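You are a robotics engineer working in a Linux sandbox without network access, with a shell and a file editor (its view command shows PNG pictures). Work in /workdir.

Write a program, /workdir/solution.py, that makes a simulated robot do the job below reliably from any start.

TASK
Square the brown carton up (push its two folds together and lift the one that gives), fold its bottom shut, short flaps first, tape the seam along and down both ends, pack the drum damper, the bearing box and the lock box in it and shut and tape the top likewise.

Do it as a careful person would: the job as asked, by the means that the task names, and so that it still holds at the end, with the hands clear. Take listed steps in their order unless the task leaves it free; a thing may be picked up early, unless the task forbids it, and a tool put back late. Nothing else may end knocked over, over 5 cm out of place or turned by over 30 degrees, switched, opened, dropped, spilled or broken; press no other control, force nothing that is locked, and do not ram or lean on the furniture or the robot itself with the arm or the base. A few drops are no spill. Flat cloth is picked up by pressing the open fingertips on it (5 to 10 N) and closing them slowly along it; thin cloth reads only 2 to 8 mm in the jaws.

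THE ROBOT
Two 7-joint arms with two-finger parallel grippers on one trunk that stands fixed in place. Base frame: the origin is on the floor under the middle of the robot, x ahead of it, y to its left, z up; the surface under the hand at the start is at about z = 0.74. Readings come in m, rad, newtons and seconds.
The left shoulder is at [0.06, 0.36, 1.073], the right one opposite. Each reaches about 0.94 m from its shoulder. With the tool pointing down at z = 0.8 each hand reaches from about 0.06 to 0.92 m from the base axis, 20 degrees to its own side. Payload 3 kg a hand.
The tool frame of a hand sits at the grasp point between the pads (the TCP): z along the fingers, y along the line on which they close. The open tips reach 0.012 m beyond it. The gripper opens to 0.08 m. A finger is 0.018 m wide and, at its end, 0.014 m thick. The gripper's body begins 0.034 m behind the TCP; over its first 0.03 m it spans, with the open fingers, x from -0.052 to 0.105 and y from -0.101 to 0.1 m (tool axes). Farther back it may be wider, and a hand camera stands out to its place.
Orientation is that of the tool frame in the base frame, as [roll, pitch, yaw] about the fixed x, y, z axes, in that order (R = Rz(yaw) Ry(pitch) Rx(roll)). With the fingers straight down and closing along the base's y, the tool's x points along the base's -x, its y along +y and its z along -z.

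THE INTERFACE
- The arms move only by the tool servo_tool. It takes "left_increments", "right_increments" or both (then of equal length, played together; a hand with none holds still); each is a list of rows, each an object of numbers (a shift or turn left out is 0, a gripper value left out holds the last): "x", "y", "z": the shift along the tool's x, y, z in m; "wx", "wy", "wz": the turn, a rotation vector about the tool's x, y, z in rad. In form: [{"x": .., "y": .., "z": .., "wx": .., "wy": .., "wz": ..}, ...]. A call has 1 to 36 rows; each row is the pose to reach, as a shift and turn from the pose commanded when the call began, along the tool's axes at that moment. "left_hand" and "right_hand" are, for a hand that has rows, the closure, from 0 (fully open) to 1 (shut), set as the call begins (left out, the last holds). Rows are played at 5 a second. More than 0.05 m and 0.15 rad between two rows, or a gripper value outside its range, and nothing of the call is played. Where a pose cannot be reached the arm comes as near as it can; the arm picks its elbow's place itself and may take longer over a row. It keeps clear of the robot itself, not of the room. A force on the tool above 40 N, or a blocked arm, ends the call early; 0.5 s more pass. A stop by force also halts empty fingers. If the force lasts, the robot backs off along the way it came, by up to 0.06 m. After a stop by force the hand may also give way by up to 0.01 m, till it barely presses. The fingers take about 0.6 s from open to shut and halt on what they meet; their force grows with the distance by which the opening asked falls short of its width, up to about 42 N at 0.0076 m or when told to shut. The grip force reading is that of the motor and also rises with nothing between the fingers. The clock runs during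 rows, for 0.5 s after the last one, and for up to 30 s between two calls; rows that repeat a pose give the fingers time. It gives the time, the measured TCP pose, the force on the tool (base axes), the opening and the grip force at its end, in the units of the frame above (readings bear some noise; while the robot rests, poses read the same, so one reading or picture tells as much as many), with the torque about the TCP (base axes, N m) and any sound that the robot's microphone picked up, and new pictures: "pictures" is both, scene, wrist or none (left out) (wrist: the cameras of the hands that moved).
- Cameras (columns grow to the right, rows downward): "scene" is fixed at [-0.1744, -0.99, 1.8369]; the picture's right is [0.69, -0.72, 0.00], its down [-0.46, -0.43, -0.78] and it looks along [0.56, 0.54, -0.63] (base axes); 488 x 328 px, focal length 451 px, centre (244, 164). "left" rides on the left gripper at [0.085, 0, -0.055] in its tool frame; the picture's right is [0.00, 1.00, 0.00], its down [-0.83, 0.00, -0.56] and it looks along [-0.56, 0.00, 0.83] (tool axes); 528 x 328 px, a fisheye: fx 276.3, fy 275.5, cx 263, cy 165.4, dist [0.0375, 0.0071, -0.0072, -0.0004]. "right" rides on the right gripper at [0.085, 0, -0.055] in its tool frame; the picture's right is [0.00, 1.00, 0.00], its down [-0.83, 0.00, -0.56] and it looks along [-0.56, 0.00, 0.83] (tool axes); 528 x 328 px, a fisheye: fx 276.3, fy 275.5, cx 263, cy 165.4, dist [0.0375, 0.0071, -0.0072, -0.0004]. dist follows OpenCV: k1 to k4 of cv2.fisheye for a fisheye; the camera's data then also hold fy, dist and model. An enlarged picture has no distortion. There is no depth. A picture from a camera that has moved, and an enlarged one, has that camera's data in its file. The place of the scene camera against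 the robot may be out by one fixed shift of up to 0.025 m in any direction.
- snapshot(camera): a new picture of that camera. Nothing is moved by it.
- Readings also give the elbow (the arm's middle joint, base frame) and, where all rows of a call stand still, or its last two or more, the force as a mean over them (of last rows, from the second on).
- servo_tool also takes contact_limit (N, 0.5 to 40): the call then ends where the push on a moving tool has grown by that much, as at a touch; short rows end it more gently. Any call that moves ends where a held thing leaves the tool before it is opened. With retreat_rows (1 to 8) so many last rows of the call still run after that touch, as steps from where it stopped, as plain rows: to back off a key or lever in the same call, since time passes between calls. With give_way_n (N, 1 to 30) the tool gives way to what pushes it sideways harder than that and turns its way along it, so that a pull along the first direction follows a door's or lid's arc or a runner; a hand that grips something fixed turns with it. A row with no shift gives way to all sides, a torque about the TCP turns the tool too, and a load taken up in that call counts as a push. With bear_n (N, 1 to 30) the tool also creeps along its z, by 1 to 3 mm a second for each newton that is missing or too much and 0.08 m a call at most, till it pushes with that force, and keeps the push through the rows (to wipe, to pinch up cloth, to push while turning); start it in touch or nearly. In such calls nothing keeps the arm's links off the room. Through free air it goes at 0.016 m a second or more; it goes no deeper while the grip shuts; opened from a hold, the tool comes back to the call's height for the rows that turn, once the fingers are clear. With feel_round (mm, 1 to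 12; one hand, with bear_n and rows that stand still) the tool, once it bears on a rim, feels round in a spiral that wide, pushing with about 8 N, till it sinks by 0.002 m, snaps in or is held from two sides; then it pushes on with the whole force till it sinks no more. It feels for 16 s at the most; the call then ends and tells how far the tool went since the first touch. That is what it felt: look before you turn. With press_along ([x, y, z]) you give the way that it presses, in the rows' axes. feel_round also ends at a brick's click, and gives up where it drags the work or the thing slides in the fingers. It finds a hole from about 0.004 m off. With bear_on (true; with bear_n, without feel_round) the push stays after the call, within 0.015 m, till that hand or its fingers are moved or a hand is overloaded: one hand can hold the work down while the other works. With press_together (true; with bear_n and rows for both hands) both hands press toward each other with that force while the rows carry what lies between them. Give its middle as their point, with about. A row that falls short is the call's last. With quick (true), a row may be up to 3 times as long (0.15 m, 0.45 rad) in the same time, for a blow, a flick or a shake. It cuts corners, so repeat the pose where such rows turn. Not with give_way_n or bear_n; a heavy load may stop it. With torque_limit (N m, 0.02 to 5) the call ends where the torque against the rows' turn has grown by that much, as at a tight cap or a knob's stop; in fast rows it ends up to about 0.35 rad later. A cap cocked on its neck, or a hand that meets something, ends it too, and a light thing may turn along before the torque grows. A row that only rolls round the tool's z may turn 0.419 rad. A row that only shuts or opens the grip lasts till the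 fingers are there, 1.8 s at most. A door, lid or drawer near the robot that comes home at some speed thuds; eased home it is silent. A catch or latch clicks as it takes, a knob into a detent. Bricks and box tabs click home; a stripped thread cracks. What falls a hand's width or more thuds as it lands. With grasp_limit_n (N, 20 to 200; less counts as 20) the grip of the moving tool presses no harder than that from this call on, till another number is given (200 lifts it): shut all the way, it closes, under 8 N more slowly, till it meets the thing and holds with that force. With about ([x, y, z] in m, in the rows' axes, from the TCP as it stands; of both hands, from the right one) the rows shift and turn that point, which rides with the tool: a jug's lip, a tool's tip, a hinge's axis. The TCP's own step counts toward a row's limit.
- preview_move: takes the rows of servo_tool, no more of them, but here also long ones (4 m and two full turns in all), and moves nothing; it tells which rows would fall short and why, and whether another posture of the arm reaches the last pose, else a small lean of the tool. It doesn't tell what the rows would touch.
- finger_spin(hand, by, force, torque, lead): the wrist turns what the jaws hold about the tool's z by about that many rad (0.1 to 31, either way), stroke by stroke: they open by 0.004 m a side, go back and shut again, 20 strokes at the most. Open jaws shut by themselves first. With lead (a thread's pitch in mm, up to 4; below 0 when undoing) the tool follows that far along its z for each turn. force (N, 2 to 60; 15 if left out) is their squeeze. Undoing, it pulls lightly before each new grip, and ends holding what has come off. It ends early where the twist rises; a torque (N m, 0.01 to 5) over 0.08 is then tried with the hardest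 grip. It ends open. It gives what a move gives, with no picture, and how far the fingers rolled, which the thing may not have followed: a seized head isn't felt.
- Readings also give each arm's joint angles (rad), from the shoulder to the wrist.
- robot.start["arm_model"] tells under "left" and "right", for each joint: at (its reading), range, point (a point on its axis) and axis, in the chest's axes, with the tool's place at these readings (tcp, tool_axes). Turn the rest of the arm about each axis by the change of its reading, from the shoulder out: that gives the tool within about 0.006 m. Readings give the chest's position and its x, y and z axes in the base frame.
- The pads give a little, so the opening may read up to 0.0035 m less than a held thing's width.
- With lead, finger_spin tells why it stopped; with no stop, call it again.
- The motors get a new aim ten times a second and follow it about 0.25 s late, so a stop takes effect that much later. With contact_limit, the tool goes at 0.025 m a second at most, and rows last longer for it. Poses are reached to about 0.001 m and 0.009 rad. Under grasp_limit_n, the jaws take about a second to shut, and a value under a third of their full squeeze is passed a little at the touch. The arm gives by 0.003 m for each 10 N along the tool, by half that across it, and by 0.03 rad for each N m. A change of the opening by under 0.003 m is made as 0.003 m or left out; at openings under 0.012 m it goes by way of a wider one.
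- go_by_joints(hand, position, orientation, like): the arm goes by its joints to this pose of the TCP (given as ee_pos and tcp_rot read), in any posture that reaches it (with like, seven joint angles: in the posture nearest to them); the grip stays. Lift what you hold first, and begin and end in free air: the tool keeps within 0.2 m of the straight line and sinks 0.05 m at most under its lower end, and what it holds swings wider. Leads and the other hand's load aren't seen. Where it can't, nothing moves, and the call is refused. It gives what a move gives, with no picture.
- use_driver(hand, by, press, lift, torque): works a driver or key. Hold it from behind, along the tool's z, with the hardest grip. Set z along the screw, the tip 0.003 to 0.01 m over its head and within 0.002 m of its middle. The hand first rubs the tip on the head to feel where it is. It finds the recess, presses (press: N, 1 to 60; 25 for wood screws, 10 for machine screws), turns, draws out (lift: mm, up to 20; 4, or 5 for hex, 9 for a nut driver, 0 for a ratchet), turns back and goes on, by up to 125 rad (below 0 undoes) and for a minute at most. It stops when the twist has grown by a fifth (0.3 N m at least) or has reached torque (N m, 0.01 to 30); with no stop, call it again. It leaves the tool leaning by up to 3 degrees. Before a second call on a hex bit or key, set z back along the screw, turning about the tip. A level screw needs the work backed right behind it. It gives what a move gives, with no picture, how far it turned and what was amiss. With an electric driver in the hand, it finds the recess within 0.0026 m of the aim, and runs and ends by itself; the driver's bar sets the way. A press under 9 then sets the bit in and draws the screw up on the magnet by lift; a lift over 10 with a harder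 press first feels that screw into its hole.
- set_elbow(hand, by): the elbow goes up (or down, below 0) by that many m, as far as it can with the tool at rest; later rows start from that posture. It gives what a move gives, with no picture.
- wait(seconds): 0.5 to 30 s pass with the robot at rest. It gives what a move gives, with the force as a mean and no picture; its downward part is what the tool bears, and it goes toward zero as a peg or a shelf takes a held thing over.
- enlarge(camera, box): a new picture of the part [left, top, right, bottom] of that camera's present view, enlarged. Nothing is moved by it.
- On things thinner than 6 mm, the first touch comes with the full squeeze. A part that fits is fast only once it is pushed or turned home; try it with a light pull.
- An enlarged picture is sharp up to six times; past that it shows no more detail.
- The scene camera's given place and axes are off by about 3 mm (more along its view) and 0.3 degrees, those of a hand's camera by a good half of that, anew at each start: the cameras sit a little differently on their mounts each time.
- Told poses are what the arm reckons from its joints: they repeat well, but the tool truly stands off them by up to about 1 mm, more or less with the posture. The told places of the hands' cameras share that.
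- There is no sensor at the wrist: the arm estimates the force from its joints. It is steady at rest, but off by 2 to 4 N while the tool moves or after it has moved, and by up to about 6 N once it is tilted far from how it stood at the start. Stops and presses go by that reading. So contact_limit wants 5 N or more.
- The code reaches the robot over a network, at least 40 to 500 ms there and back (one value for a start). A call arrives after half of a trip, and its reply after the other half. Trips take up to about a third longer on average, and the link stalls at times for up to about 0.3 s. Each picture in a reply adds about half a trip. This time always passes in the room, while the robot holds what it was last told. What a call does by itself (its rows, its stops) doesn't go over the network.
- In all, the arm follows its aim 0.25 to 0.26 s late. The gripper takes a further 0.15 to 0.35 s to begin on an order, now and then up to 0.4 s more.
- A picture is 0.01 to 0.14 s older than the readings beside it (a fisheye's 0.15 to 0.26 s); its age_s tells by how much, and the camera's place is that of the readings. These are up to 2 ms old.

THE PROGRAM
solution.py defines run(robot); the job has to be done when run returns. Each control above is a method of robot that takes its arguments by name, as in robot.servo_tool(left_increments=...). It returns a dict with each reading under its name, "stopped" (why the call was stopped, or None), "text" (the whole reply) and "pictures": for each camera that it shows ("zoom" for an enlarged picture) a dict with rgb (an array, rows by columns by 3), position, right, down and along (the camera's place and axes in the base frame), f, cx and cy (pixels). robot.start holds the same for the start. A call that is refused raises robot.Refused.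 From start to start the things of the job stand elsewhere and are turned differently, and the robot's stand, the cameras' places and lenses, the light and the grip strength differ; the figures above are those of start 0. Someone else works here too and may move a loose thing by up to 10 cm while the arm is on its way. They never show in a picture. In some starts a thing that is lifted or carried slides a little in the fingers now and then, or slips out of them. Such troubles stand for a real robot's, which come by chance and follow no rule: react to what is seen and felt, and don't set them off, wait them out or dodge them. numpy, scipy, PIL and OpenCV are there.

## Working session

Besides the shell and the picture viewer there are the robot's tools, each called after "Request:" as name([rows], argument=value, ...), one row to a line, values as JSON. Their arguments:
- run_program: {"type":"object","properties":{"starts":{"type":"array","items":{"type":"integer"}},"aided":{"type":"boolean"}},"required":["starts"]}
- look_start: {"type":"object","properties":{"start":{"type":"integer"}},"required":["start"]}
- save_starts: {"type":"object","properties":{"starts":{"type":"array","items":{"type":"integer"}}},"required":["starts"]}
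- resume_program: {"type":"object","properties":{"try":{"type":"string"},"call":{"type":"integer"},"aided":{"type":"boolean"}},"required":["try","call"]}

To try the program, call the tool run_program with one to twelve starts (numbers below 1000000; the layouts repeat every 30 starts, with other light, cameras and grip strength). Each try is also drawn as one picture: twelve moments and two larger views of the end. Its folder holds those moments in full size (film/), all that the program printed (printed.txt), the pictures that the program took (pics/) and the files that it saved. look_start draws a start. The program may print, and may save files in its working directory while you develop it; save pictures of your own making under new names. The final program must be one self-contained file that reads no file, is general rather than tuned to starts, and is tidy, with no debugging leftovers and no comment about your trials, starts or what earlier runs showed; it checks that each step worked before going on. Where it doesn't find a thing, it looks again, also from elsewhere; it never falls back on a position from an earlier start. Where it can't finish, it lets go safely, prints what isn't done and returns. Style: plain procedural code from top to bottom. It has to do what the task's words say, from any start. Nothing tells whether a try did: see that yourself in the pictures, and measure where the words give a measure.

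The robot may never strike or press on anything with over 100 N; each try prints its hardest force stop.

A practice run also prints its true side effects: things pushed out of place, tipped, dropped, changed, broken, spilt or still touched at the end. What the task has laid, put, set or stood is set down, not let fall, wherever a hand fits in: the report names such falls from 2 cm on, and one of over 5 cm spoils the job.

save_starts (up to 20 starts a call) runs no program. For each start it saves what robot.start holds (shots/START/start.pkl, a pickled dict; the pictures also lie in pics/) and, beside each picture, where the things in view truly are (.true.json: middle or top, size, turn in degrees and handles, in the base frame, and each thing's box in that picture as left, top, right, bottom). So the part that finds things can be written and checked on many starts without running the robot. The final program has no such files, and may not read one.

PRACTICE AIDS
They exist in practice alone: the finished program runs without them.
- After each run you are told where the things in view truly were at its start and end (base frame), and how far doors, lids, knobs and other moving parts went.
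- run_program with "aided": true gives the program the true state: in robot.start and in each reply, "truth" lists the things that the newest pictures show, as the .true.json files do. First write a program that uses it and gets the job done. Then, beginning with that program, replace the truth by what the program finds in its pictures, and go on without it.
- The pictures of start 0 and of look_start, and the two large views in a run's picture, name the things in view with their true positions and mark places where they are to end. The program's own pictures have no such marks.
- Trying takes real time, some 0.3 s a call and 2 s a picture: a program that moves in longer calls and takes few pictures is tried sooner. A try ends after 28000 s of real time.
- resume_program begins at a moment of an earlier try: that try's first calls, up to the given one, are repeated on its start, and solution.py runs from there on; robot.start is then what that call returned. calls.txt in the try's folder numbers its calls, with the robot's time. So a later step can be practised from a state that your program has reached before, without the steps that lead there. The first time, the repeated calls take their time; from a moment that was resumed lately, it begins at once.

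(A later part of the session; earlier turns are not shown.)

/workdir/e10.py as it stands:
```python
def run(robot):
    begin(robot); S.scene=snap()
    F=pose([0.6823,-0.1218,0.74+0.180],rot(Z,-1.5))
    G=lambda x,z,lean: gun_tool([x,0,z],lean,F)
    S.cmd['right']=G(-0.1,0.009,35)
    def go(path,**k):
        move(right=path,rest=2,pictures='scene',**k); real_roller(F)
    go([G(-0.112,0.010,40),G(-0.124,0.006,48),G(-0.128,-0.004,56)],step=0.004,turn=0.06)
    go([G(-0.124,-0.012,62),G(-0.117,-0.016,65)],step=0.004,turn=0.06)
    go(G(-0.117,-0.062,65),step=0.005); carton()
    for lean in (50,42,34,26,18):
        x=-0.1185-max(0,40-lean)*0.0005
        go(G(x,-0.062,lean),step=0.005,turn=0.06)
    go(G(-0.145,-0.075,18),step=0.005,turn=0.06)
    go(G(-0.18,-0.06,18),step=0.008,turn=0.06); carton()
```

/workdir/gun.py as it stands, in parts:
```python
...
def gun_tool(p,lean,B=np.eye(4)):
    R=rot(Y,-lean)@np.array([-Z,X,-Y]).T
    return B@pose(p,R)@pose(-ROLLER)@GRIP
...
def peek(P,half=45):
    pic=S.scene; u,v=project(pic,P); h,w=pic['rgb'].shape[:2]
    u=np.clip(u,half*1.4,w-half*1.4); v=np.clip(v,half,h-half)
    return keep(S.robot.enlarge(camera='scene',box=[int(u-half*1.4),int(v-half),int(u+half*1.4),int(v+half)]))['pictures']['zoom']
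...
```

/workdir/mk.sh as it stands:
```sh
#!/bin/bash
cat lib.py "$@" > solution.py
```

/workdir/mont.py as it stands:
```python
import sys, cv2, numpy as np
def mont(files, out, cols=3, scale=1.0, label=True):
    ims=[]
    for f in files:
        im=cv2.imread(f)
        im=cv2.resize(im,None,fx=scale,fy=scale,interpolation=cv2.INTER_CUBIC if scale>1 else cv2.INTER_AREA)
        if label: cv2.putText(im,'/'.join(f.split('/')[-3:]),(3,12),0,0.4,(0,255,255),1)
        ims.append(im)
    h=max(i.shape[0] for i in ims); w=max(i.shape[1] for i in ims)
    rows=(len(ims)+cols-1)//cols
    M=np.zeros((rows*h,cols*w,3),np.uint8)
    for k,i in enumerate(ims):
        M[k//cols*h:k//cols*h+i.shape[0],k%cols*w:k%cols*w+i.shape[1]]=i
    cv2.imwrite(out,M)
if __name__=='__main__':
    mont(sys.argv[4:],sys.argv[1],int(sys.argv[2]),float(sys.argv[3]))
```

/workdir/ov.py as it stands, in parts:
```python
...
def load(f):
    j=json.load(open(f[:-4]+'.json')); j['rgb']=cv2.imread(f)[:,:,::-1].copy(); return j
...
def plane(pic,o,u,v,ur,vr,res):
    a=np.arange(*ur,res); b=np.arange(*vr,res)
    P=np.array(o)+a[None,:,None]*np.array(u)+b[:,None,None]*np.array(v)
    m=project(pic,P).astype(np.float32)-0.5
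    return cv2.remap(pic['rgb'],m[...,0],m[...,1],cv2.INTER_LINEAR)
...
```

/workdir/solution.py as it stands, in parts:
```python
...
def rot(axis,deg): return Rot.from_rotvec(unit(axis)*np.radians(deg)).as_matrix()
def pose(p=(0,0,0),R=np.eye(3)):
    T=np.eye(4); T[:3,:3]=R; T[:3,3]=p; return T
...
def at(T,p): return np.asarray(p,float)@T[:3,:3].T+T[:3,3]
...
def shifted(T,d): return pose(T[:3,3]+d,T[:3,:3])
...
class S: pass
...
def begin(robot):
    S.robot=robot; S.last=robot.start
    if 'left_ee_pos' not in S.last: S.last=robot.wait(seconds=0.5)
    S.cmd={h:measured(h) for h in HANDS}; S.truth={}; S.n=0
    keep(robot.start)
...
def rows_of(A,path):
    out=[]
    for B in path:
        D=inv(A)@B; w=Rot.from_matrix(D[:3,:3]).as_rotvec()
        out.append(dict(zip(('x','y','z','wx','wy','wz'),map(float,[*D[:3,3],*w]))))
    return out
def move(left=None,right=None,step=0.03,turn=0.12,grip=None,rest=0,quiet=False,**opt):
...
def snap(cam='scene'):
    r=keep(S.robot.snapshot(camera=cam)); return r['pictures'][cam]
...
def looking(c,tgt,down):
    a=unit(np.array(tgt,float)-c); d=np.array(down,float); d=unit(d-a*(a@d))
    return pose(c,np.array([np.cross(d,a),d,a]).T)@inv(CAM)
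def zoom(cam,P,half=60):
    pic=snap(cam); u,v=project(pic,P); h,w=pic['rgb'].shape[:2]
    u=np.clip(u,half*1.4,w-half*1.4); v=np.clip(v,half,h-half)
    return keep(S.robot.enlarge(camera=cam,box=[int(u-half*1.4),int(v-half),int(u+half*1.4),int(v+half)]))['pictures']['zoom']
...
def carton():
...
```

Request:
resume_program(try="025_start3", call=100, aided=true)

```text
start 3: the program ran to its end; ended at 335 s after 11 calls; force stops 0; side effects: wj carton front bottom is still touched; wj gun is still touched; picture: runs/026_start3/film.png
truly, at the start (base frame, m): brown carton middle [0.672, -0.145, 0.742], turned -85.0 degrees; drum damper middle [0.797, 0.063, 0.753], turned 2.0 degrees; brown carton inside top [0.627, -0.149, 0.818], turned -85.0 degrees; bearing box middle [0.716, 0.176, 0.752], turned -51.0 degrees; lock box middle [0.905, 0.147, 0.759], turned -16.0 degrees; brown carton back bottom flap middle [0.597, -0.302, 0.751], turned to 0.0 degrees (shut 90.0, open 0.0); brown carton right bottom flap middle [0.604, -0.332, 0.744], turned to -0.0 degrees (shut 90.0, open 0.0); brown carton front bottom flap middle [0.583, -0.153, 0.742], turned to 0.0 degrees (shut 90.0, open 0.0); brown carton back wall middle [0.686, -0.294, 0.751], turned to 178.0 degrees (shut 90.0, open 0.0); brown carton left bottom flap middle [0.584, -0.123, 0.748], turned to 0.0 degrees (shut 90.0, open 0.0); brown carton right wall middle [0.689, -0.324, 0.744], turned to 2.0 degrees (shut 90.0, open 0.0); brown carton left wall middle [0.669, -0.115, 0.748], turned to 2.0 degrees (shut 90.0, open 0.0); brown carton back top flap middle [0.774, -0.285, 0.751], turned to 0.0 degrees (shut 90.0, open 0.0); brown carton right top flap middle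 [0.773, -0.316, 0.744], turned to -0.0 degrees (shut 90.0, open 0.0); brown carton left top flap middle [0.754, -0.107, 0.748], turned to 0.0 degrees (shut 90.0, open 0.0); brown carton front top flap middle [0.76, -0.136, 0.742], turned to 0.0 degrees (shut 90.0, open 0.0)
truly, at the end (base frame, m): brown carton middle [0.689, -0.045, 0.866], turned 180.0 degrees; drum damper middle [0.797, 0.063, 0.753], turned 2.0 degrees; brown carton inside top [0.688, -0.121, 0.911], turned 180.0 degrees; bearing box middle [0.716, 0.176, 0.752], turned -51.0 degrees; lock box middle [0.905, 0.147, 0.759], turned -16.0 degrees; brown carton front bottom flap middle [0.688, -0.083, 0.917], turned to 90.3 degrees (shut 90.0, open 0.0); red tape gun middle [0.508, -0.119, 1.01], turned -7.0 degrees; brown carton left bottom flap middle [0.754, -0.12, 0.913], turned to 90.0 degrees (shut 90.0, open 0.0); brown carton back bottom flap middle [0.682, -0.16, 0.917], turned to 90.3 degrees (shut 90.0, open 0.0); brown carton right bottom flap middle [0.617, -0.123, 0.913], turned to 90.0 degrees (shut 90.0, open 0.0); brown carton left wall middle [0.792, -0.122, 0.866], turned to 87.6 degrees (shut 90.0, open 0.0); brown carton back wall middle [0.682, -0.198, 0.866], turned to 92.4 degrees (shut 90.0, open 0.0); brown carton right wall middle [0.578, -0.121, 0.866], turned to 87.6 degrees (shut 90.0, open 0.0); brown carton left top flap middle [0.792, -0.122, 0.781], turned to -0.0 degrees (shut 90.0, open 0.0); brown carton right top flap middle [0.578, -0.121, 0.781], turned to -0.0 degrees (shut 90.0, open 0.0); brown carton back top flap middle [0.682, -0.198, 0.778], turned to -0.1 degrees (shut 90.0, open 0.0)
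truly, parts that move: brown carton back bottom flap turns from 90 (shut) to 0 (open) degrees: 0 at the start, 0 to 90.4 on the way, 90.3 at the end; brown carton right bottom flap turns from 90 (shut) to 0 (open) degrees: -0 at the start, -0 to 90 on the way, 90 at the end; brown carton front bottom flap turns from 90 (shut) to 0 (open) degrees: 0 at the start, 0 to 90.3 on the way, 90.3 at the end; brown carton back wall turns from 90 (shut) to 0 (open) degrees: 178 at the start, 92.4 to 178 on the way, 92.4 at the end; brown carton left bottom flap turns from 90 (shut) to 0 (open) degrees: 0 at the start, 0 to 90 on the way, 90 at the end; brown carton right wall turns from 90 (shut) to 0 (open) degrees: 2 at the start, 2 to 87.6 on the way, 87.6 at the end; brown carton left wall turns from 90 (shut) to 0 (open) degrees: 2 at the start, 2 to 87.6 on the way, 87.6 at the end; brown carton back top flap turns from 90 (shut) to 0 (open) degrees: 0 at the start, -0.7 to 0.6 on the way, -0.1 at the end
t309.1 r [0.4213, -0.113, 1.0467] F[6.0, -1.2, -0.9] w0.0218  
   turn in grip 0.9 roller [-0.1298  0.001  -0.0064] told [-0.1278  0.001  -0.0044]
t312.6 r [0.4123, -0.112, 1.0114] F[0.3, -2.1, -0.5] w0.0221  
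   # ['heard: rip']
   turn in grip 1.4 roller [-0.1218  0.001  -0.0225] told [-0.1192  0.001  -0.019 ]
t316.1 r [0.4122, -0.1121, 0.9658] F[2.2, -0.5, -0.6] w0.0223  
   # ['heard: rip']
   turn in grip 1.5 roller [-0.1219  0.0013 -0.0681] told [-0.119   0.0012 -0.0642]
   C [0.6829, -0.1221, 0.8663] x [1.0, -0.022, -0.002] z [-0.002, -0.001, -1.0] err 0.0024 bb=90 bw=92 fb=90 lb=90 lw=88 rb=90 rw=88
t319.6 r [0.4449, -0.1139, 1.0013] F[5.4, -1.0, -2.9] w0.0223  
   turn in grip 1.7 roller [-0.122   0.0009 -0.0658] told [-0.1178  0.0009 -0.0624]
t322.2 r [0.4661, -0.1145, 1.0169] F[1.8, -0.4, -3.7] w0.0223  
   # ['heard: snap']
   turn in grip 1.4 roller [-0.1215  0.0012 -0.0643] told [-0.1175  0.0011 -0.0619]
t324.8 r [0.4841, -0.1147, 1.0305] F[-6.1, -1.9, 3.0] w0.0223  
   turn in grip 1.9 roller [-0.1299  0.0014 -0.0636] told [-0.1242  0.0013 -0.0612]
t327.3 r [0.5041, -0.1149, 1.0419] F[-9.0, 1.3, 9.2] w0.0231  
   turn in grip 4.0 roller [-0.1409  0.0031 -0.0613] told [-0.1281  0.0029 -0.0583]
t329.8 r [0.5254, -0.115, 1.0498] F[-9.5, -0.7, 17.8] w0.0242  
   turn in grip 7.6 roller [-0.1571  0.0046 -0.0572] told [-0.1323  0.0043 -0.0556]
t332.3 r [0.5092, -0.1137, 1.0375] F[-11.8, 0.1, 19.0] w0.0232  
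   turn in grip 4.6 roller [-0.162   0.0057 -0.0692] told [-0.147   0.0055 -0.0677]
t334.8 r [0.4783, -0.1154, 1.0455] F[7.3, -1.0, -0.7] w0.022  
   turn in grip 0.6 roller [-0.1805  0.0016 -0.06  ] told [-0.1784  0.0016 -0.0598]
   C [0.685, -0.1215, 0.8663] x [1.0, -0.017, -0.002] z [-0.002, -0.0, -1.0] err 0.0027 bb=90 bw=92 fb=90 lb=90 lw=88 rb=90 rw=88
```

```bash
cd /workdir && ls runs/026_start3/pics | grep png | tr '\n' ' '; python3 - <<'E'
import cv2,numpy as np,glob
ims=[]
fs=sorted(glob.glob('runs/026_start3/pics/*_scene.png'))
for f in fs[-9:]:
    im=cv2.imread(f)
    c=im[60:230,50:270]
    ims.append(cv2.resize(c,None,fx=2,fy=2,interpolation=cv2.INTER_CUBIC))
cv2.imwrite('v/a.png',np.vstack([np.hstack(ims[i:i+3]) for i in (0,3,6)]))
E
head -8 runs/026_start3/printed.txt
```

```text
144_scene.png 145_scene.png 146_scene.png 147_scene.png 148_scene.png 149_scene.png 150_scene.png 151_scene.png 152_scene.png 153_scene.png 154_scene.png 155_scene.png t309.1 r [0.4213, -0.113, 1.0467] F[6.0, -1.2, -0.9] w0.0218  
   turn in grip 0.9 roller [-0.1298  0.001  -0.0064] told [-0.1278  0.001  -0.0044]
t312.6 r [0.4123, -0.112, 1.0114] F[0.3, -2.1, -0.5] w0.0221  
   # ['heard: rip']
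   turn in grip 1.4 roller [-0.1218  0.001  -0.0225] told [-0.1192  0.001  -0.019 ]
t316.1 r [0.4122, -0.1121, 0.9658] F[2.2, -0.5, -0.6] w0.0223  
   # ['heard: rip']
   turn in grip 1.5 roller [-0.1219  0.0013 -0.0681] told [-0.119   0.0012 -0.0642]
```

View /workdir/v/a.png

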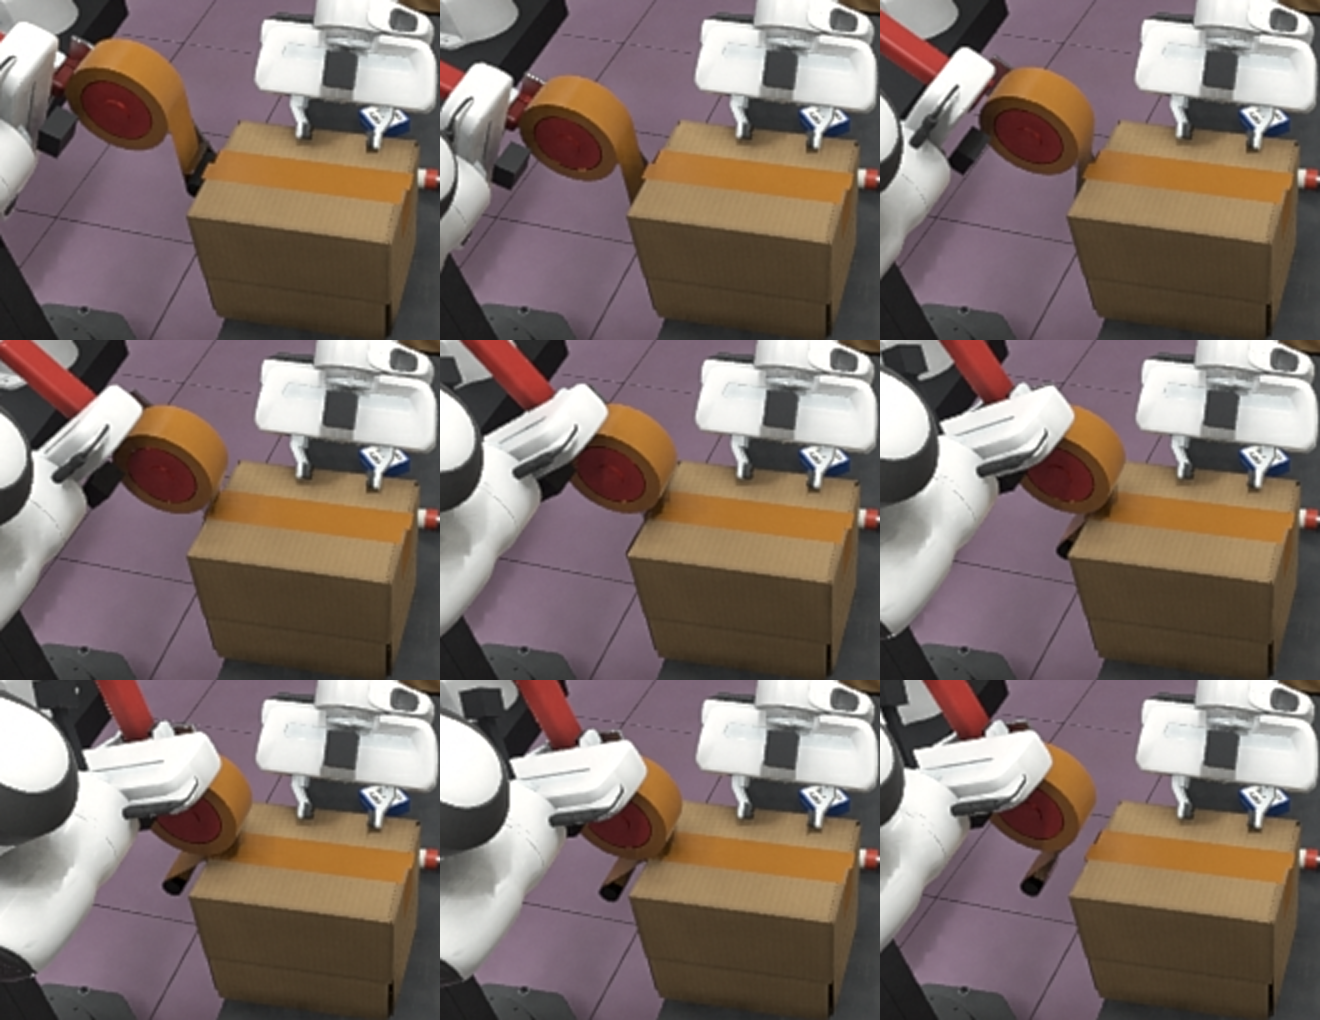

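```bash
cd /workdir
tail -3 runs/026_start3/calls.txt; cat runs/022_start3/solution.py | sed -n '/^def run/,$p'
cat > e11.py <<'E'
def run(robot):
    begin(robot); S.scene=snap()
    F=pose([0.685,-0.1215,0.74+0.180],rot(Z,-1.0))
    L=S.cmd['left']
    move(left=[shifted(L,[0,0.0,0.02]),shifted(L,[0,0.05,0.08])],step=0.015,pictures='scene'); carton()
    move(right=[gun_tool([-0.18,-0.05,0.03],20,F),gun_tool([-0.05,-0.28,0.03],20,F)],pictures='scene'); carton()
    T=looking(at(F,[-0.27,0.06,0.10]),at(F,[-0.108,0,-0.03]),-Z)
    print(robot.preview_move(left_increments=rows_of(S.cmd['left'],[T]))['text'])
    move(left=[shifted(S.cmd['left'],[-0.15,0.05,0.08]),T],pictures='wrist'); carton()
    zoom('left',at(F,[-0.108,0,-0.03]),70)
    peek(at(F,[0.108,0,-0.03]),30)
E
./mk.sh gun.py e11.py
```

```text
109 329.8 s servo_tool
110 332.3 s servo_tool
111 334.8 s servo_tool
def run(robot):
    begin(robot); S.scene=snap(); C=carton()
    F=pose([*C[:2,3],0.74+0.180],rot(Z,np.degrees(np.arctan2(C[1,0],C[0,0]))))
    move(right=pose([0.68,-0.5,0.97],DOWN),turn=0.14,pictures='wrist')
    g=S.truth['red tape gun']; G=pose([*g['centre'][:2],0.74],rot(Z,g['yaw'])); T=G@GRIP
    def press(h,x=-0.055,tilt=40): return F@pose([x,0,h],rot(Y,-tilt)@DOWN)@pose([-0.008,0,-0.012])
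    move(right=[shifted(T,[0,0,0.08]),T],left=[shifted(press(0.09),[0,0.05,0]),press(0.06)],grip={'right':0.4,'left':0.35},rest=1)
    move(grip={'right':1},left=press(0.03),rest=4)
    move(right=shifted(T,[0,0,0.04]),left=press(-0.002),step=0.008,rest=1,pictures='scene'); carton()
    move(right=[shifted(T,[0,0,0.13]),shifted(T,[-0.06,0.03,0.24]),gun_tool([0.12,-0.2,0.03],5,F),gun_tool([0.135,0,0.03],3,F),gun_tool([0.135,0,-0.055],3,F)],step=0.03,turn=0.1,rest=2,pictures='scene'); gun_truth(F); joints()
    move(right=gun_tool([0.1155,0,-0.055],3,F),step=0.004,rest=3); status(); peek(at(F,[0.1,0,-0.03])); gun_truth(F); carton()
    move(right=gun_tool([0.1155,0,-0.01],3,F),step=0.005,rest=3); status(); peek(at(F,[0.1,0,-0.03])); gun_truth(F); carton()
    arc=[gun_tool([0.1035+(0.012)*np.cos(a),0,-0.006+0.017*np.sin(a)],3,F) for a in np.radians((20,45,70,90))]
    move(right=arc+[gun_tool([0.08,0,0.011],3,F)],step=0.004,rest=3); status(); peek(at(F,[0.1,0,-0.03])); gun_truth(F); carton()
    move(right=[gun_tool([0.02,0,0.011],3,F)],step=0.006,rest=3); status(); peek(at(F,[0.1,0,-0.03])); gun_truth(F); carton()
    print(S.last['text'])
```

Request:
resume_program(try="026_start3", call=111, aided=true)

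```text
start 3: the program ran to its end; ended at 351 s after 8 calls; force stops 0; side effects: wj gun is still touched; picture: runs/027_start3/film.png
truly, at the start (base frame, m): brown carton middle [0.672, -0.145, 0.742], turned -85.0 degrees; drum damper middle [0.797, 0.063, 0.753], turned 2.0 degrees; brown carton inside top [0.627, -0.149, 0.818], turned -85.0 degrees; bearing box middle [0.716, 0.176, 0.752], turned -51.0 degrees; lock box middle [0.905, 0.147, 0.759], turned -16.0 degrees; brown carton back bottom flap middle [0.597, -0.302, 0.751], turned to 0.0 degrees (shut 90.0, open 0.0); brown carton right bottom flap middle [0.604, -0.332, 0.744], turned to -0.0 degrees (shut 90.0, open 0.0); brown carton front bottom flap middle [0.583, -0.153, 0.742], turned to 0.0 degrees (shut 90.0, open 0.0); brown carton back wall middle [0.686, -0.294, 0.751], turned to 178.0 degrees (shut 90.0, open 0.0); brown carton left bottom flap middle [0.584, -0.123, 0.748], turned to 0.0 degrees (shut 90.0, open 0.0); brown carton right wall middle [0.689, -0.324, 0.744], turned to 2.0 degrees (shut 90.0, open 0.0); brown carton left wall middle [0.669, -0.115, 0.748], turned to 2.0 degrees (shut 90.0, open 0.0); brown carton back top flap middle [0.774, -0.285, 0.751], turned to 0.0 degrees (shut 90.0, open 0.0); brown carton right top flap middle [0.773, -0.316, 0.744], turned to -0.0 degrees (shut 90.0, open 0.0); brown carton left top flap middle [0.754, -0.107, 0.748], turned to 0.0 degrees (shut 90.0, open 0.0); brown carton front top flap middle [0.76, -0.136, 0.742], turned to 0.0 degrees (shut 90.0, open 0.0)
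truly, at the end (base frame, m): brown carton middle [0.687, -0.045, 0.866], turned 180.0 degrees; drum damper middle [0.797, 0.063, 0.753], turned 2.0 degrees; brown carton inside top [0.686, -0.122, 0.911], turned 180.0 degrees; bearing box middle [0.716, 0.176, 0.752], turned -51.0 degrees; lock box middle [0.905, 0.147, 0.759], turned -16.0 degrees; red tape gun middle [0.629, -0.404, 1.1], turned -5.0 degrees; brown carton right wall middle [0.577, -0.121, 0.866], turned to 87.6 degrees (shut 90.0, open 0.0); brown carton right bottom flap middle [0.615, -0.123, 0.913], turned to 90.0 degrees (shut 90.0, open 0.0); brown carton right top flap middle [0.577, -0.121, 0.782], turned to -0.0 degrees (shut 90.0, open 0.0); brown carton front bottom flap middle [0.687, -0.083, 0.917], turned to 90.3 degrees (shut 90.0, open 0.0); brown carton back bottom flap middle [0.68, -0.16, 0.917], turned to 90.3 degrees (shut 90.0, open 0.0); brown carton back wall middle [0.68, -0.198, 0.866], turned to 92.4 degrees (shut 90.0, open 0.0); brown carton front top flap middle [0.687, -0.046, 0.778], turned to 1.6 degrees (shut 90.0, open 0.0); brown carton left bottom flap middle [0.752, -0.12, 0.913], turned to 90.0 degrees (shut 90.0, open 0.0); brown carton back top flap middle [0.68, -0.198, 0.778], turned to -0.1 degrees (shut 90.0, open 0.0); brown carton left wall middle [0.79, -0.122, 0.866], turned to 87.6 degrees (shut 90.0, open 0.0)
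truly, parts that move: brown carton back bottom flap turns from 90 (shut) to 0 (open) degrees: 0 at the start, 0 to 90.4 on the way, 90.3 at the end; brown carton right bottom flap turns from 90 (shut) to 0 (open) degrees: -0 at the start, -0 to 90 on the way, 90 at the end; brown carton front bottom flap turns from 90 (shut) to 0 (open) degrees: 0 at the start, 0 to 90.3 on the way, 90.3 at the end; brown carton back wall turns from 90 (shut) to 0 (open) degrees: 178 at the start, 92.4 to 178 on the way, 92.4 at the end; brown carton left bottom flap turns from 90 (shut) to 0 (open) degrees: 0 at the start, 0 to 90 on the way, 90 at the end; brown carton right wall turns from 90 (shut) to 0 (open) degrees: 2 at the start, 2 to 87.6 on the way, 87.6 at the end; brown carton left wall turns from 90 (shut) to 0 (open) degrees: 2 at the start, 2 to 87.6 on the way, 87.6 at the end; brown carton back top flap turns from 90 (shut) to 0 (open) degrees: 0 at the start, -0.3 to 0.6 on the way, -0.1 at the end
  resync left 0.0105 0.016
t338.0 l [0.7063, -0.013, 1.0031] F[3.1, -1.1, -1.9] w0.0641  
   C [0.6835, -0.1213, 0.8663] x [1.0, -0.021, 0.001] z [0.001, 0.002, -1.0] err 0.0020 bb=90 bw=92 fb=90 ft=2 lb=90 lw=88 rb=90 rw=88
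t341.7 r [0.5982, -0.4019, 1.1333] F[3.8, -0.1, -3.0] w0.0218  
   C [0.6834, -0.1211, 0.8663] x [1.0, -0.024, 0.0] z [0.0, 0.002, -1.0] err 0.0024 bb=90 bw=92 fb=90 ft=2 lb=90 lw=88 rb=90
every row is in reach
t349.1 l [0.4633, -0.0751, 0.9325] F[2.8, 0.8, -3.4] w0.0641  
   C [0.6835, -0.1217, 0.8663] x [1.0, -0.021, -0.001] z [-0.001, -0.002, -1.0] err 0.0020 bb=90 bw=92 fb=90 ft=2 lb=90 lw=88 rb=90 rw=88
```

```bash
cd /workdir && ls runs/027_start3/pics | grep png | tr '\n' ' '; python3 mont.py v/a.png 2 1.2 $(ls runs/027_start3/pics/*.png | tail -6)
```

```text
158_scene.png 159_scene.png 160_scene.png 161_scene.png 163_left.png 164_left.png 165_zoom.png 166_zoom.png 
```

View /workdir/v/a.png

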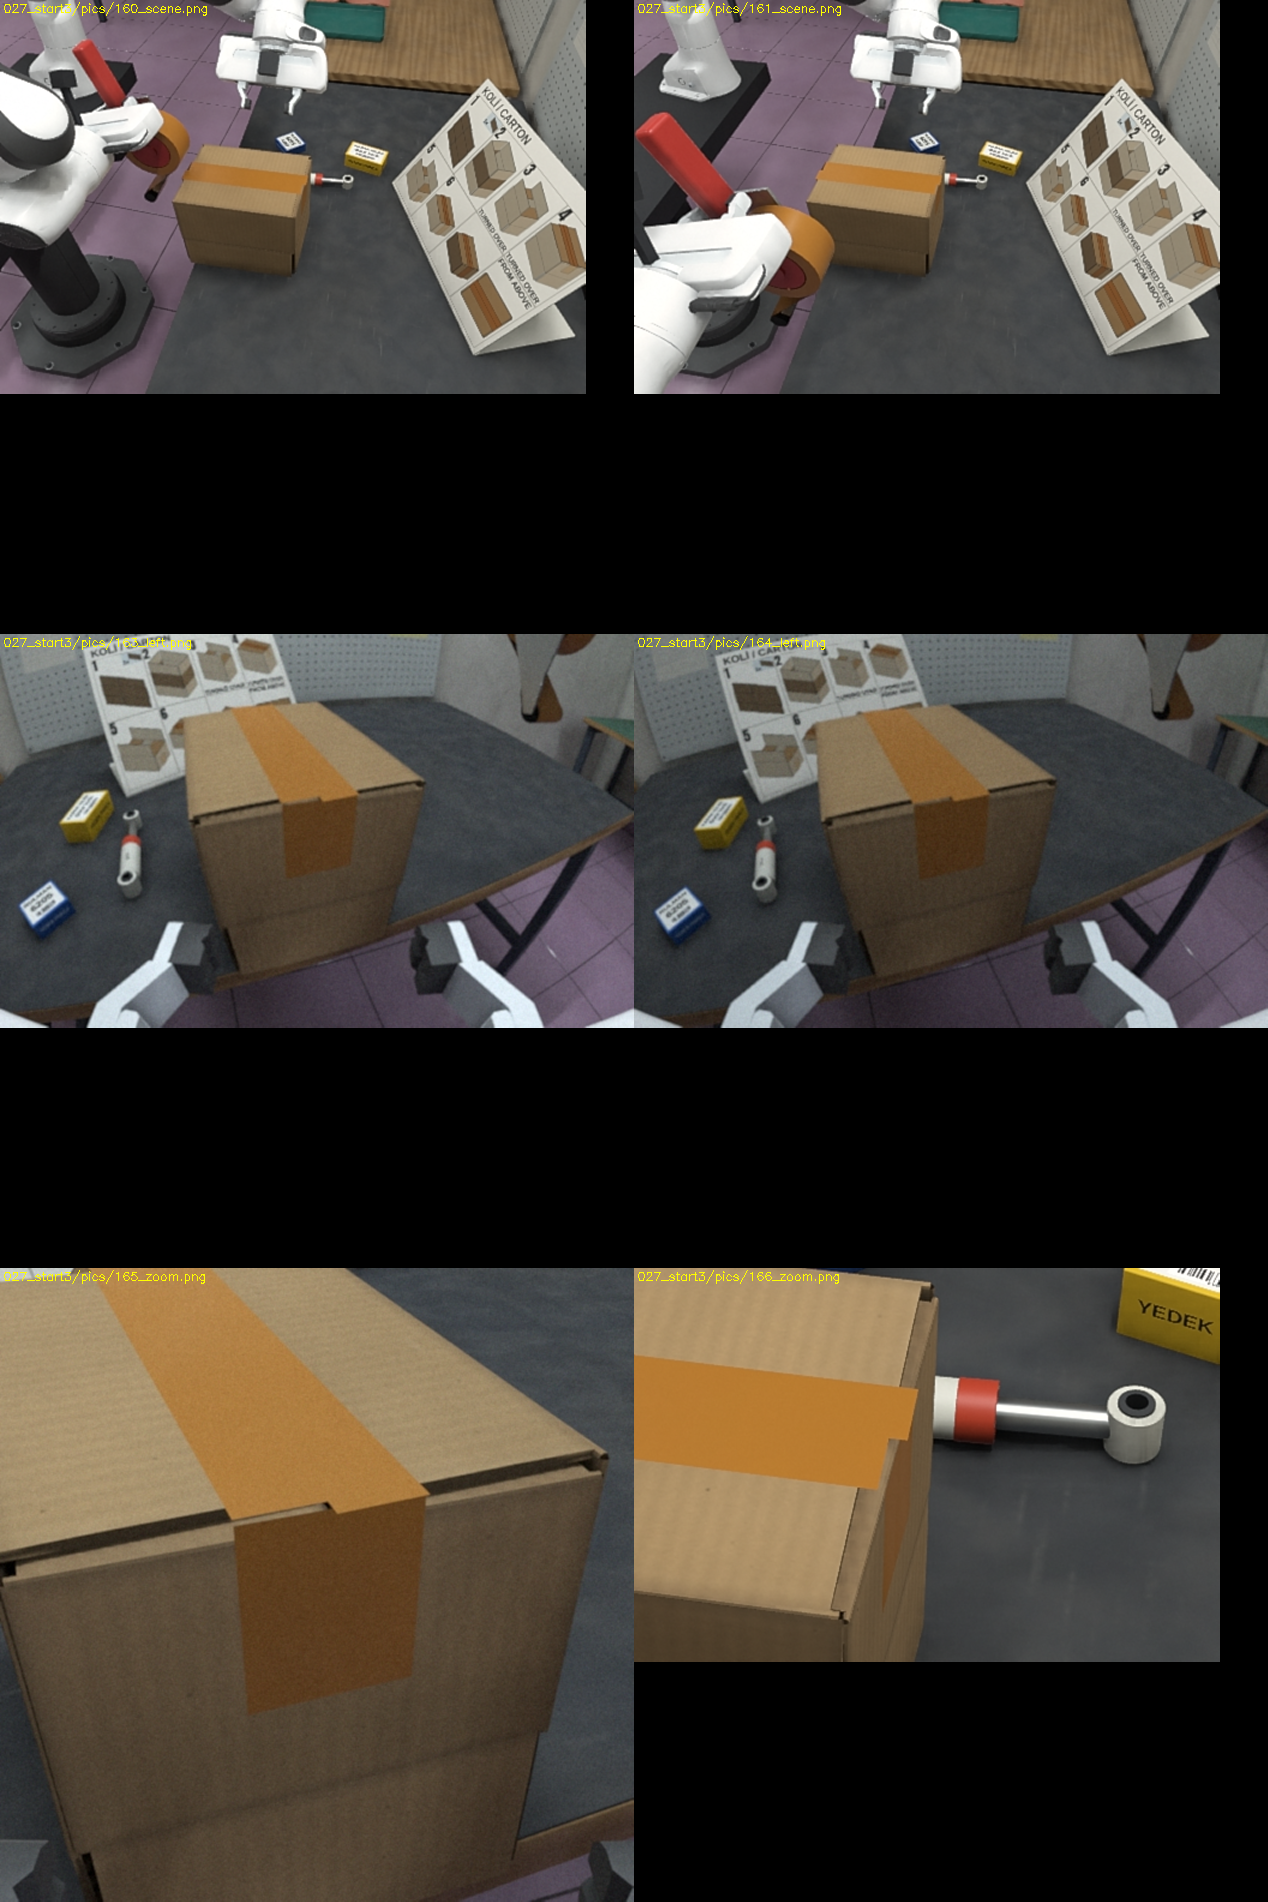

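```bash
cd /workdir
cat e5.py e6.py e7.py e8.py kin.py; tail -9 runs/027_start3/calls.txt; python3 - <<'E'
import json,glob
for f in sorted(glob.glob('/workdir/shots/3/pics/*.true.json')):
    j=json.load(open(f))
    j=j.get('things',j) if isinstance(j,dict) else j
    for t in j:
        if 'carton' not in t['name']: print(f[-20:],t)
E
```

```text
def clamp(s,half,lean=40):
    c,n=np.cos(np.radians(lean)),np.sin(np.radians(lean))
    return pose([0,s*half,0],aim([0,-s*c,-n],[0,s*n,-c]))@pose([0.008,0,-0.012])
def run(robot):
    begin(robot); snap(); C=carton()
    yaw=np.degrees(np.arctan2(C[1,2],C[0,2])); p=C[:3,3]
    def hands(p,yaw,a,half): 
        B=pose(p,rot(Z,yaw)@rot(Y,a)); return dict(left=B@clamp(1,half),right=B@clamp(-1,half))
    def path(*k):
        k=[hands(*a) for a in k]; return {h:[a[h] for a in k] for h in HANDS}
    move(right=shifted(S.cmd['right'],[0,-0.05,0.1]))
    move(right=[pose([0.65,-0.42,1.03],DOWN),pose([0.65,-0.42,1.03],rot(Z,90)@DOWN)],grip={'left':0.4,'right':0.4},turn=0.14)
    move(**path((p+[0,0,0.16],yaw,-15,0.16),(p+[0,0,0.05],yaw,-35,0.14),(p+[0,0,0.01],yaw,-35,0.12)),rest=1,pictures='scene'); joints(); carton()
    p=p+[0,0,0.01]
    for half in (0.110,0.107,0.104):
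        move(**hands(p,yaw,-35,half),step=0.004,rest=3)
    snap(); carton()
    q=np.array([0.70,-0.18,0.74+0.1255])
    move(**path((p+[0,0,0.08],yaw,-35,0.104)),step=0.02,rest=2,pictures='scene'); carton()
    move(**path(*[(p+(q-p)*[s,s,0]+[0,0,0.09],yaw*(1-s),-35+90*s,0.104) for s in np.linspace(0,1,13)]),step=0.02,rest=2,pictures='scene'); carton(); joints()
    move(**path((q+[0.01,0,0.005],0,55,0.104)),step=0.01,rest=2,pictures='scene'); carton()
    move(**path((q+[0.01,0,0.0],0,55,0.104)),step=0.01,rest=2,pictures='scene'); carton()
    move(**path((q+[0.01,0,0.0],0,55,0.125),(q+[0.0,0,0.1],0,25,0.2)),step=0.01,rest=2,pictures='scene'); carton()
def run(robot):
    begin(robot); snap(); C=carton()
    F=pose([*C[:2,3],0.74+0.173],rot(Z,np.degrees(np.arctan2(-C[0,0],C[1,0]))))
    def tip(s,phi,r=0.04,tau=35,x=0.02):
        a=np.radians(phi); o=s*Y; t=np.radians(tau)
        R=aim(-o*np.sin(t)-Z*np.cos(t),-X); n=o*np.cos(a)+Z*np.sin(a); d=-o*np.sin(a)+Z*np.cos(a)
        return F@pose(o*0.105+X*x+d*r+n*(0.0035+0.012*abs(n@R[:,1])),R)@pose([0,0,-0.012])
    def both(angs,**k): return dict(left=[tip(1,a,**k) for a in angs],right=[tip(-1,a,**k) for a in angs])
    for hold,top in ((0,125),(0,125),(30,125),(90,125),(0,140),(30,140)):
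        move(**both([40,60,80,90,100,110,120,top]),rest=2,pictures='scene'); carton()
        for i in range(hold//30): robot.wait(seconds=30)
        move(**both([90,70,50,40]),rest=1,pictures='scene',quiet=True); print('hold',hold,end=''); carton()
    move(**both([60,75,90],r=0.06),rest=4,pictures='scene'); carton()
    move(**both([60,40],r=0.06),rest=4)
def run(robot):
    begin(robot); snap(); C=carton()
    F=pose([*C[:2,3],0.74+0.1765],rot(Z,np.degrees(np.arctan2(-C[0,0],C[1,0]))))
    P=pose([0.0775,0,0.064],rot(Z,90)@DOWN)
    move(left=shifted(S.cmd['left'],[-0.05,0.2,0.05]),right=[shifted(S.cmd['right'],[0,-0.05,0.08]),shifted(F@P,[0,0,0.06]),F@P],grip={'right':0.5},rest=1,quiet=True)
    move(grip={'right':1},rest=4)
    G=pose([0.68,-0.12,F[2,3]],rot(Z,-90))
    move(right=[shifted(blend(F,G,s),[0,0,0.003])@P for s in np.linspace(0,1,10)]+[G@P],turn=0.1,rest=1)
    move(grip={'right':0.4},rest=3,quiet=True)
    move(right=[shifted(G@P,[0,0,0.05]),shifted(G@P,[0,-0.1,0.08])],pictures='scene'); C=carton()
    F=pose([*C[:2,3],0.74+0.1765],rot(Z,np.degrees(np.arctan2(C[1,0],C[0,0]))))
    def tip(s,phi,r=0.055,lean=50):
        a=np.radians(phi); o=s*Y; t=np.radians(lean)
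        R=aim(-o*np.cos(t)-Z*np.sin(t),o*np.sin(t)-Z*np.cos(t)); n=o*np.cos(a)+Z*np.sin(a); d=-o*np.sin(a)+Z*np.cos(a)
        return F@pose(o*0.075+d*r+n*(0.0035+0.008*abs(n@R[:,0])),R)@pose([0,0,-0.012])
    def both(angs,**k): return dict(left=[tip(1,a,**k) for a in angs],right=[tip(-1,a,**k) for a in angs])
    move(left=[shifted(tip(1,0),[0,0.08,0.05]),shifted(tip(1,0),[0,0.015,0])],right=[shifted(tip(-1,0),[0,-0.08,0.05]),shifted(tip(-1,0),[0,-0.015,0])],grip={'right':0.4,'left':0.4},rest=2); joints()
    for phi in (5,10,15,20,30,45,65,85,90):
        if not move(**both([phi-5,phi]),step=0.006,rest=3,pictures='scene'): carton(); break
        carton()
def run(robot):
    begin(robot); snap(); C=carton()
    F=pose([*C[:2,3],0.74+0.1765],rot(Z,np.degrees(np.arctan2(C[1,0],C[0,0]))))
    def tip(s,phi,r=None,lean=None,x=0):
        r=r or max(0.066-phi*0.0004,0.048); lean=lean or 30+max(0,phi-45)*0.3
        a=np.radians(phi); o=s*Y; t=np.radians(lean)
        R=aim(-o*np.cos(t)-Z*np.sin(t),o*np.sin(t)-Z*np.cos(t)); n=o*np.cos(a)+Z*np.sin(a); d=-o*np.sin(a)+Z*np.cos(a)
        return F@pose(X*x+o*0.075+d*r+n*(0.0035+0.008*abs(n@R[:,0])),R)@pose([0,0,-0.012])
    def hold(h): return F@pose([0,-0.04,h],rot(Z,90)@DOWN)@pose([0,0,-0.012])
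    move(right=[hold(0.12),hold(0.04)],grip={'right':0})
    move(right=hold(-0.001),step=0.008,rest=2,pictures='scene'); carton()
    move(left=[shifted(tip(1,0),[0,0.08,0.05]),shifted(tip(1,0),[0,0.012,0.002])],grip={'left':0.2},rest=1)
    for angs in ((0,10,20,30,40),(50,60,70),(80,90)):
        move(left=[tip(1,a) for a in angs],step=0.005,rest=2,pictures='scene'); status(); carton()
    move(right=[hold(0.10),shifted(hold(0.12),[0,-0.08,0])],step=0.02,rest=1,pictures='scene'); status(); carton()
    move(right=[shifted(tip(-1,0),[0,-0.06,0.04]),shifted(tip(-1,0),[0,-0.012,0.002])],grip={'right':0.2},rest=1)
    for angs in ((0,10,20,30,40),(50,60,70,80,90)):
        move(right=[tip(-1,a) for a in angs],step=0.005,rest=2,pictures='scene'); status(); carton()
    def both(angs): return {h:[tip(s,a,0.048) for a in angs] for h,s in zip(HANDS,(1,-1))}
    move(**both((95,100)),step=0.006,rest=2,pictures='scene'); carton()
    robot.wait(seconds=5)
    move(**both((80,60,45,30)),rest=1,pictures='scene'); carton()
    move(left=shifted(S.cmd['left'],[0,0.1,0.08]),right=shifted(S.cmd['right'],[0,-0.1,0.08]),pictures='scene'); carton()
import numpy as np, pickle
from lib import *
M=pickle.load(open('/workdir/shots/0/start.pkl','rb'))['arm_model']
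CH=np.array([0,0,1.073])
def rv(a,t):
    K=np.array([[0,-a[2],a[1]],[a[2],0,-a[0]],[-a[1],a[0],0]]); return np.eye(3)+np.sin(t)*K+(1-np.cos(t))*K@K
def fk(h,q,full=False):
    m=M[h]; R=np.eye(3); p=np.zeros(3); pts=[]; axs=[]
    for i in range(7):
        a=unit(m['axis'][i]); c=np.array(m['point'][i])
        pts.append(R@c+p+CH); axs.append(R@a)
        Ri=rv(a,q[i]-m['at'][i]); p=p+R@(c-Ri@c); R=R@Ri
    T=pose(R@np.array(m['tcp'])+p+CH,R@np.array(m['tool_axes']).T)
    return (T,np.array(pts),np.array(axs)) if full else T
def ik(h,T,q0,it=100,mid=0.02):
    lo,hi=np.array(M[h]['range']).T; q=np.array(q0,float); c=(lo+hi)/2
    for k in range(it):
        A,P,W=fk(h,q,True)
        e=np.r_[T[:3,3]-A[:3,3],0.3*Rot.from_matrix(T[:3,:3]@A[:3,:3].T).as_rotvec()]
        if np.linalg.norm(e)<2e-4 and k>15: break
        J=np.vstack([np.cross(W,A[:3,3]-P).T,0.3*W.T])
        Jp=J.T@np.linalg.inv(J@J.T+1e-4*np.eye(6))
        g=-((q-c)/((hi-lo)/2))**5*(0.3 if k<it*0.7 else 0)
        d=Jp@e+(np.eye(7)-Jp@J)@g
        d*=min(1,0.3/max(1e-9,abs(d).max()))
        q=np.clip(q+d,lo,hi)
    return q,np.linalg.norm(e),np.minimum(q-lo,hi-q).min()
def ik_all(h,T,n=20,seed=0):
    rng=np.random.default_rng(seed); lo,hi=np.array(M[h]['range']).T; out=[]
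    for i in range(n):
        q0=np.array(M[h]['at']) if i==0 else rng.uniform(lo,hi)*np.array([.5,.6,.5,1,1,1,1])
        q,e,m=ik(h,T,q0)
        if e<1e-3: out.append((m,q))
    return sorted(out,key=lambda a:-a[0])
if __name__=='__main__':
    np.set_printoptions(precision=2,suppress=True,linewidth=200)
    print(fk('left',[0.522, 0.752, -0.031, 1.292, 0.026, 1.096, 2.009]))
    for name,h,p,R in [('gun fwd','right',[0.7,-0.25,1.07],aim(X,Z)),('gun fwd','right',[0.7,0.0,1.07],aim(X,Z)),('gun fwd hi','right',[0.65,-0.25,1.15],aim(X,Z)),
        ('gun fwd cam dn','right',[0.7,-0.25,1.07],aim(X,-Z)),
        ('side','right',[0.7,-0.25,0.85],aim(Y,Z)),('side','left',[0.7,0.0,0.85],aim(-Y,Z)),('side','left',[0.7,0.0,0.85],aim(-Y,X)),('side','left',[0.7,0.0,0.85],aim(-Y,-X))]:
        print(name,h,p)
        for m,q in ik_all(h,pose(p,R),12)[:4]: print('   ',round(m,2),q,fk(h,q,True)[1][3])
111 334.8 s servo_tool
112 335.4 s snapshot
113 338.0 s servo_tool
114 341.7 s servo_tool
115 342.4 s preview_move
116 349.1 s servo_tool
117 349.6 s snapshot
118 350.3 s enlarge
119 350.9 s enlarge
s/000_left.true.json {'name': 'drum damper', 'centre': [0.797, 0.063, 0.753], 'size': [0.166, 0.026, 0.027], 'yaw': 2.0, 'tilt': 0, 'foot_top_z': [0.74, 0.767], 'box': [174, 141, 211, 232]}
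s/000_left.true.json {'name': 'bearing box', 'centre': [0.716, 0.176, 0.752], 'size': [0.056, 0.056, 0.024], 'yaw': -51.0, 'tilt': 0, 'foot_top_z': [0.74, 0.764], 'box': [238, 115, 297, 173]}
s/000_left.true.json {'name': 'lock box', 'centre': [0.905, 0.147, 0.759], 'size': [0.09, 0.05, 0.038], 'yaw': -16.0, 'tilt': 0, 'foot_top_z': [0.74, 0.778], 'box': [230, 214, 272, 265]}
/000_right.true.json {'name': 'drum damper', 'centre': [0.797, 0.063, 0.753], 'size': [0.166, 0.026, 0.027], 'yaw': 2.0, 'tilt': 0, 'foot_top_z': [0.74, 0.767], 'box': [420, 199, 461, 263]}
/000_right.true.json {'name': 'bearing box', 'centre': [0.716, 0.176, 0.752], 'size': [0.056, 0.056, 0.024], 'yaw': -51.0, 'tilt': 0, 'foot_top_z': [0.74, 0.764], 'box': [478, 182, 510, 220]}
/000_right.true.json {'name': 'lock box', 'centre': [0.905, 0.147, 0.759], 'size': [0.09, 0.05, 0.038], 'yaw': -16.0, 'tilt': 0, 'foot_top_z': [0.74, 0.778], 'box': [429, 241, 473, 283]}
/000_scene.true.json {'name': 'drum damper', 'centre': [0.797, 0.063, 0.753], 'size': [0.166, 0.026, 0.027], 'yaw': 2.0, 'tilt': 0, 'foot_top_z': [0.74, 0.767], 'box': [234, 142, 294, 158]}
/000_scene.true.json {'name': 'bearing box', 'centre': [0.716, 0.176, 0.752], 'size': [0.056, 0.056, 0.024], 'yaw': -51.0, 'tilt': 0, 'foot_top_z': [0.74, 0.764], 'box': [230, 110, 255, 132]}
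/000_scene.true.json {'name': 'lock box', 'centre': [0.905, 0.147, 0.759], 'size': [0.09, 0.05, 0.038], 'yaw': -16.0, 'tilt': 0, 'foot_top_z': [0.74, 0.778], 'box': [287, 118, 324, 147]}
```

```bash
cd /workdir && python3 - <<'E'
import json,glob,numpy as np,cv2
from ov import *
tiles=[]
for s in range(20):
    T={}
    for f in sorted(glob.glob(f'/workdir/shots/{s}/pics/*.true.json')):
        j=json.load(open(f)); j=j.get('things',j) if isinstance(j,dict) else j
        for t in j: T[t['name']]=t
    def c(n):
        t=T.get(n)
        return '%.2f,%5.2f,%4d'%(*t['centre'][:2],t['yaw']) if t else '     -        '
    ymin=[]
    for n in ('drum damper','bearing box','lock box'):
        t=T.get(n)
        if t:
            a=np.radians(t['yaw']); ymin.append(t['centre'][1]-abs(np.sin(a))*t['size'][0]/2-abs(np.cos(a))*t['size'][1]/2)
    print('%2d'%s,'car',c('brown carton'),'|dam',c('drum damper'),'|bea',c('bearing box'),'|lock',c('lock box'),'|gun',c('red tape gun'),'| ymin %.3f'%min(ymin), [n for n in T if 'carton' not in n and n not in('drum damper','bearing box','lock box','red tape gun')])
    ims=[]
    for cam in ('scene',):
        pic=load(f'shots/{s}/pics/000_{cam}.png')
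        im=plane(pic,(0,0,0.74),-Y,-X,(-0.45,0.85),(-1.2,-0.4),0.004)
        im=np.ascontiguousarray(im)
        for x in (0.5,0.6,0.9,1.0): cv2.line(im,(0,int((1.2-x)/0.004)),(999,int((1.2-x)/0.004)),(255,255,0),1)
        cv2.putText(im,str(s),(5,15),0,0.5,(0,255,255))
        tiles.append(im[:200,:325])
cv2.imwrite('v/a.png',np.vstack([np.hstack(tiles[i:i+4]) for i in range(0,20,4)])[:,:,::-1])
E
```

```text
 0 car 0.75,-0.13,-108 |dam 0.66, 0.07,  12 |bea 0.70, 0.17, -73 |lock 0.86, 0.17,   8 |gun      -         | ymin 0.043 []
 1 car 0.74,-0.18,-121 |dam 0.71, 0.01,  -8 |bea 0.69, 0.20, -69 |lock 0.84, 0.21, -35 |gun      -         | ymin -0.010 []
 2 car 0.67,-0.13, -80 |dam 0.71, 0.03,   2 |bea 0.66, 0.21, -69 |lock 0.84, 0.12,  -9 |gun      -         | ymin 0.013 []
 3 car 0.67,-0.14, -85 |dam 0.80, 0.06,   2 |bea 0.72, 0.18, -51 |lock 0.91, 0.15, -16 |gun      -         | ymin 0.047 []
 4 car 0.69,-0.17,-105 |dam 0.75, 0.04, -24 |bea 0.67, 0.17,-118 |lock 0.83, 0.21, -10 |gun 0.79,-0.53,  -2 | ymin -0.002 ['leaflet']
 5 car 0.70,-0.16, -85 |dam 0.73, 0.02, -15 |bea 0.59, 0.16,-100 |lock 0.72, 0.25,  17 |gun      -         | ymin -0.014 []
 6 car 0.69,-0.17, -63 |dam 0.76, 0.06, -41 |bea 0.61, 0.15, -84 |lock 0.79, 0.18, -11 |gun 0.76,-0.50,   6 | ymin -0.005 []
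 7 car      -         |dam 0.71, 0.07, -24 |bea 0.62, 0.18, -77 |lock 0.80, 0.16,  -8 |gun      -         | ymin 0.023 []
 8 car 0.71,-0.17, -88 |dam 0.74, 0.04,  -4 |bea 0.60, 0.17, -49 |lock 0.72, 0.19, -20 |gun      -         | ymin 0.021 []
 9 car 0.71,-0.13, -93 |dam 0.78, 0.05,   9 |bea 0.63, 0.18, -91 |lock 0.73, 0.24, -10 |gun      -         | ymin 0.026 []
10 car 0.72,-0.10,-112 |dam 0.74, 0.06,  -6 |bea 0.60, 0.10, -89 |lock 0.69, 0.23, -33 |gun      -         | ymin 0.040 []
11 car 0.72,-0.16,-111 |dam 0.79, 0.02,  -6 |bea 0.70, 0.19, -74 |lock 0.86, 0.11, -16 |gun      -         | ymin -0.005 []
12 car 0.73,-0.17, -83 |dam 0.67, 0.03,   7 |bea 0.63, 0.16, -90 |lock 0.90, 0.09, -24 |gun      -         | ymin 0.008 []
13 car 0.74,-0.11, -96 |dam 0.64, 0.06,  -1 |bea 0.62, 0.18, -97 |lock 0.76, 0.22,   8 |gun      -         | ymin 0.049 []
14 car 0.68,-0.14, -78 |dam 0.72, 0.01,  -2 |bea 0.66, 0.20, -57 |lock 0.82, 0.19, -10 |gun      -         | ymin -0.003 []
15 car      -         |dam 0.67, 0.04,   9 |bea 0.61, 0.21,-109 |lock 0.72, 0.21,   1 |gun 0.77,-0.58,  17 | ymin 0.014 []
16 car 0.65,-0.09, -76 |dam 0.75, 0.08,  11 |bea 0.65, 0.20, -95 |lock 0.75, 0.23, -30 |gun      -         | ymin 0.051 []
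17 car 0.72,-0.17, -78 |dam 0.75, 0.09,  17 |bea 0.71, 0.20, -97 |lock 0.89, 0.18,  -8 |gun      -         | ymin 0.053 []
18 car 0.71,-0.17, -97 |dam 0.75, 0.07, -37 |bea 0.60, 0.06,-100 |lock 0.75, 0.21, -23 |gun      -         | ymin 0.011 []
19 car 0.65,-0.23, -64 |dam 0.67,-0.07,   6 |bea 0.66, 0.09, -50 |lock 0.87,-0.05,  -1 |gun      -         | ymin -0.089 []
```

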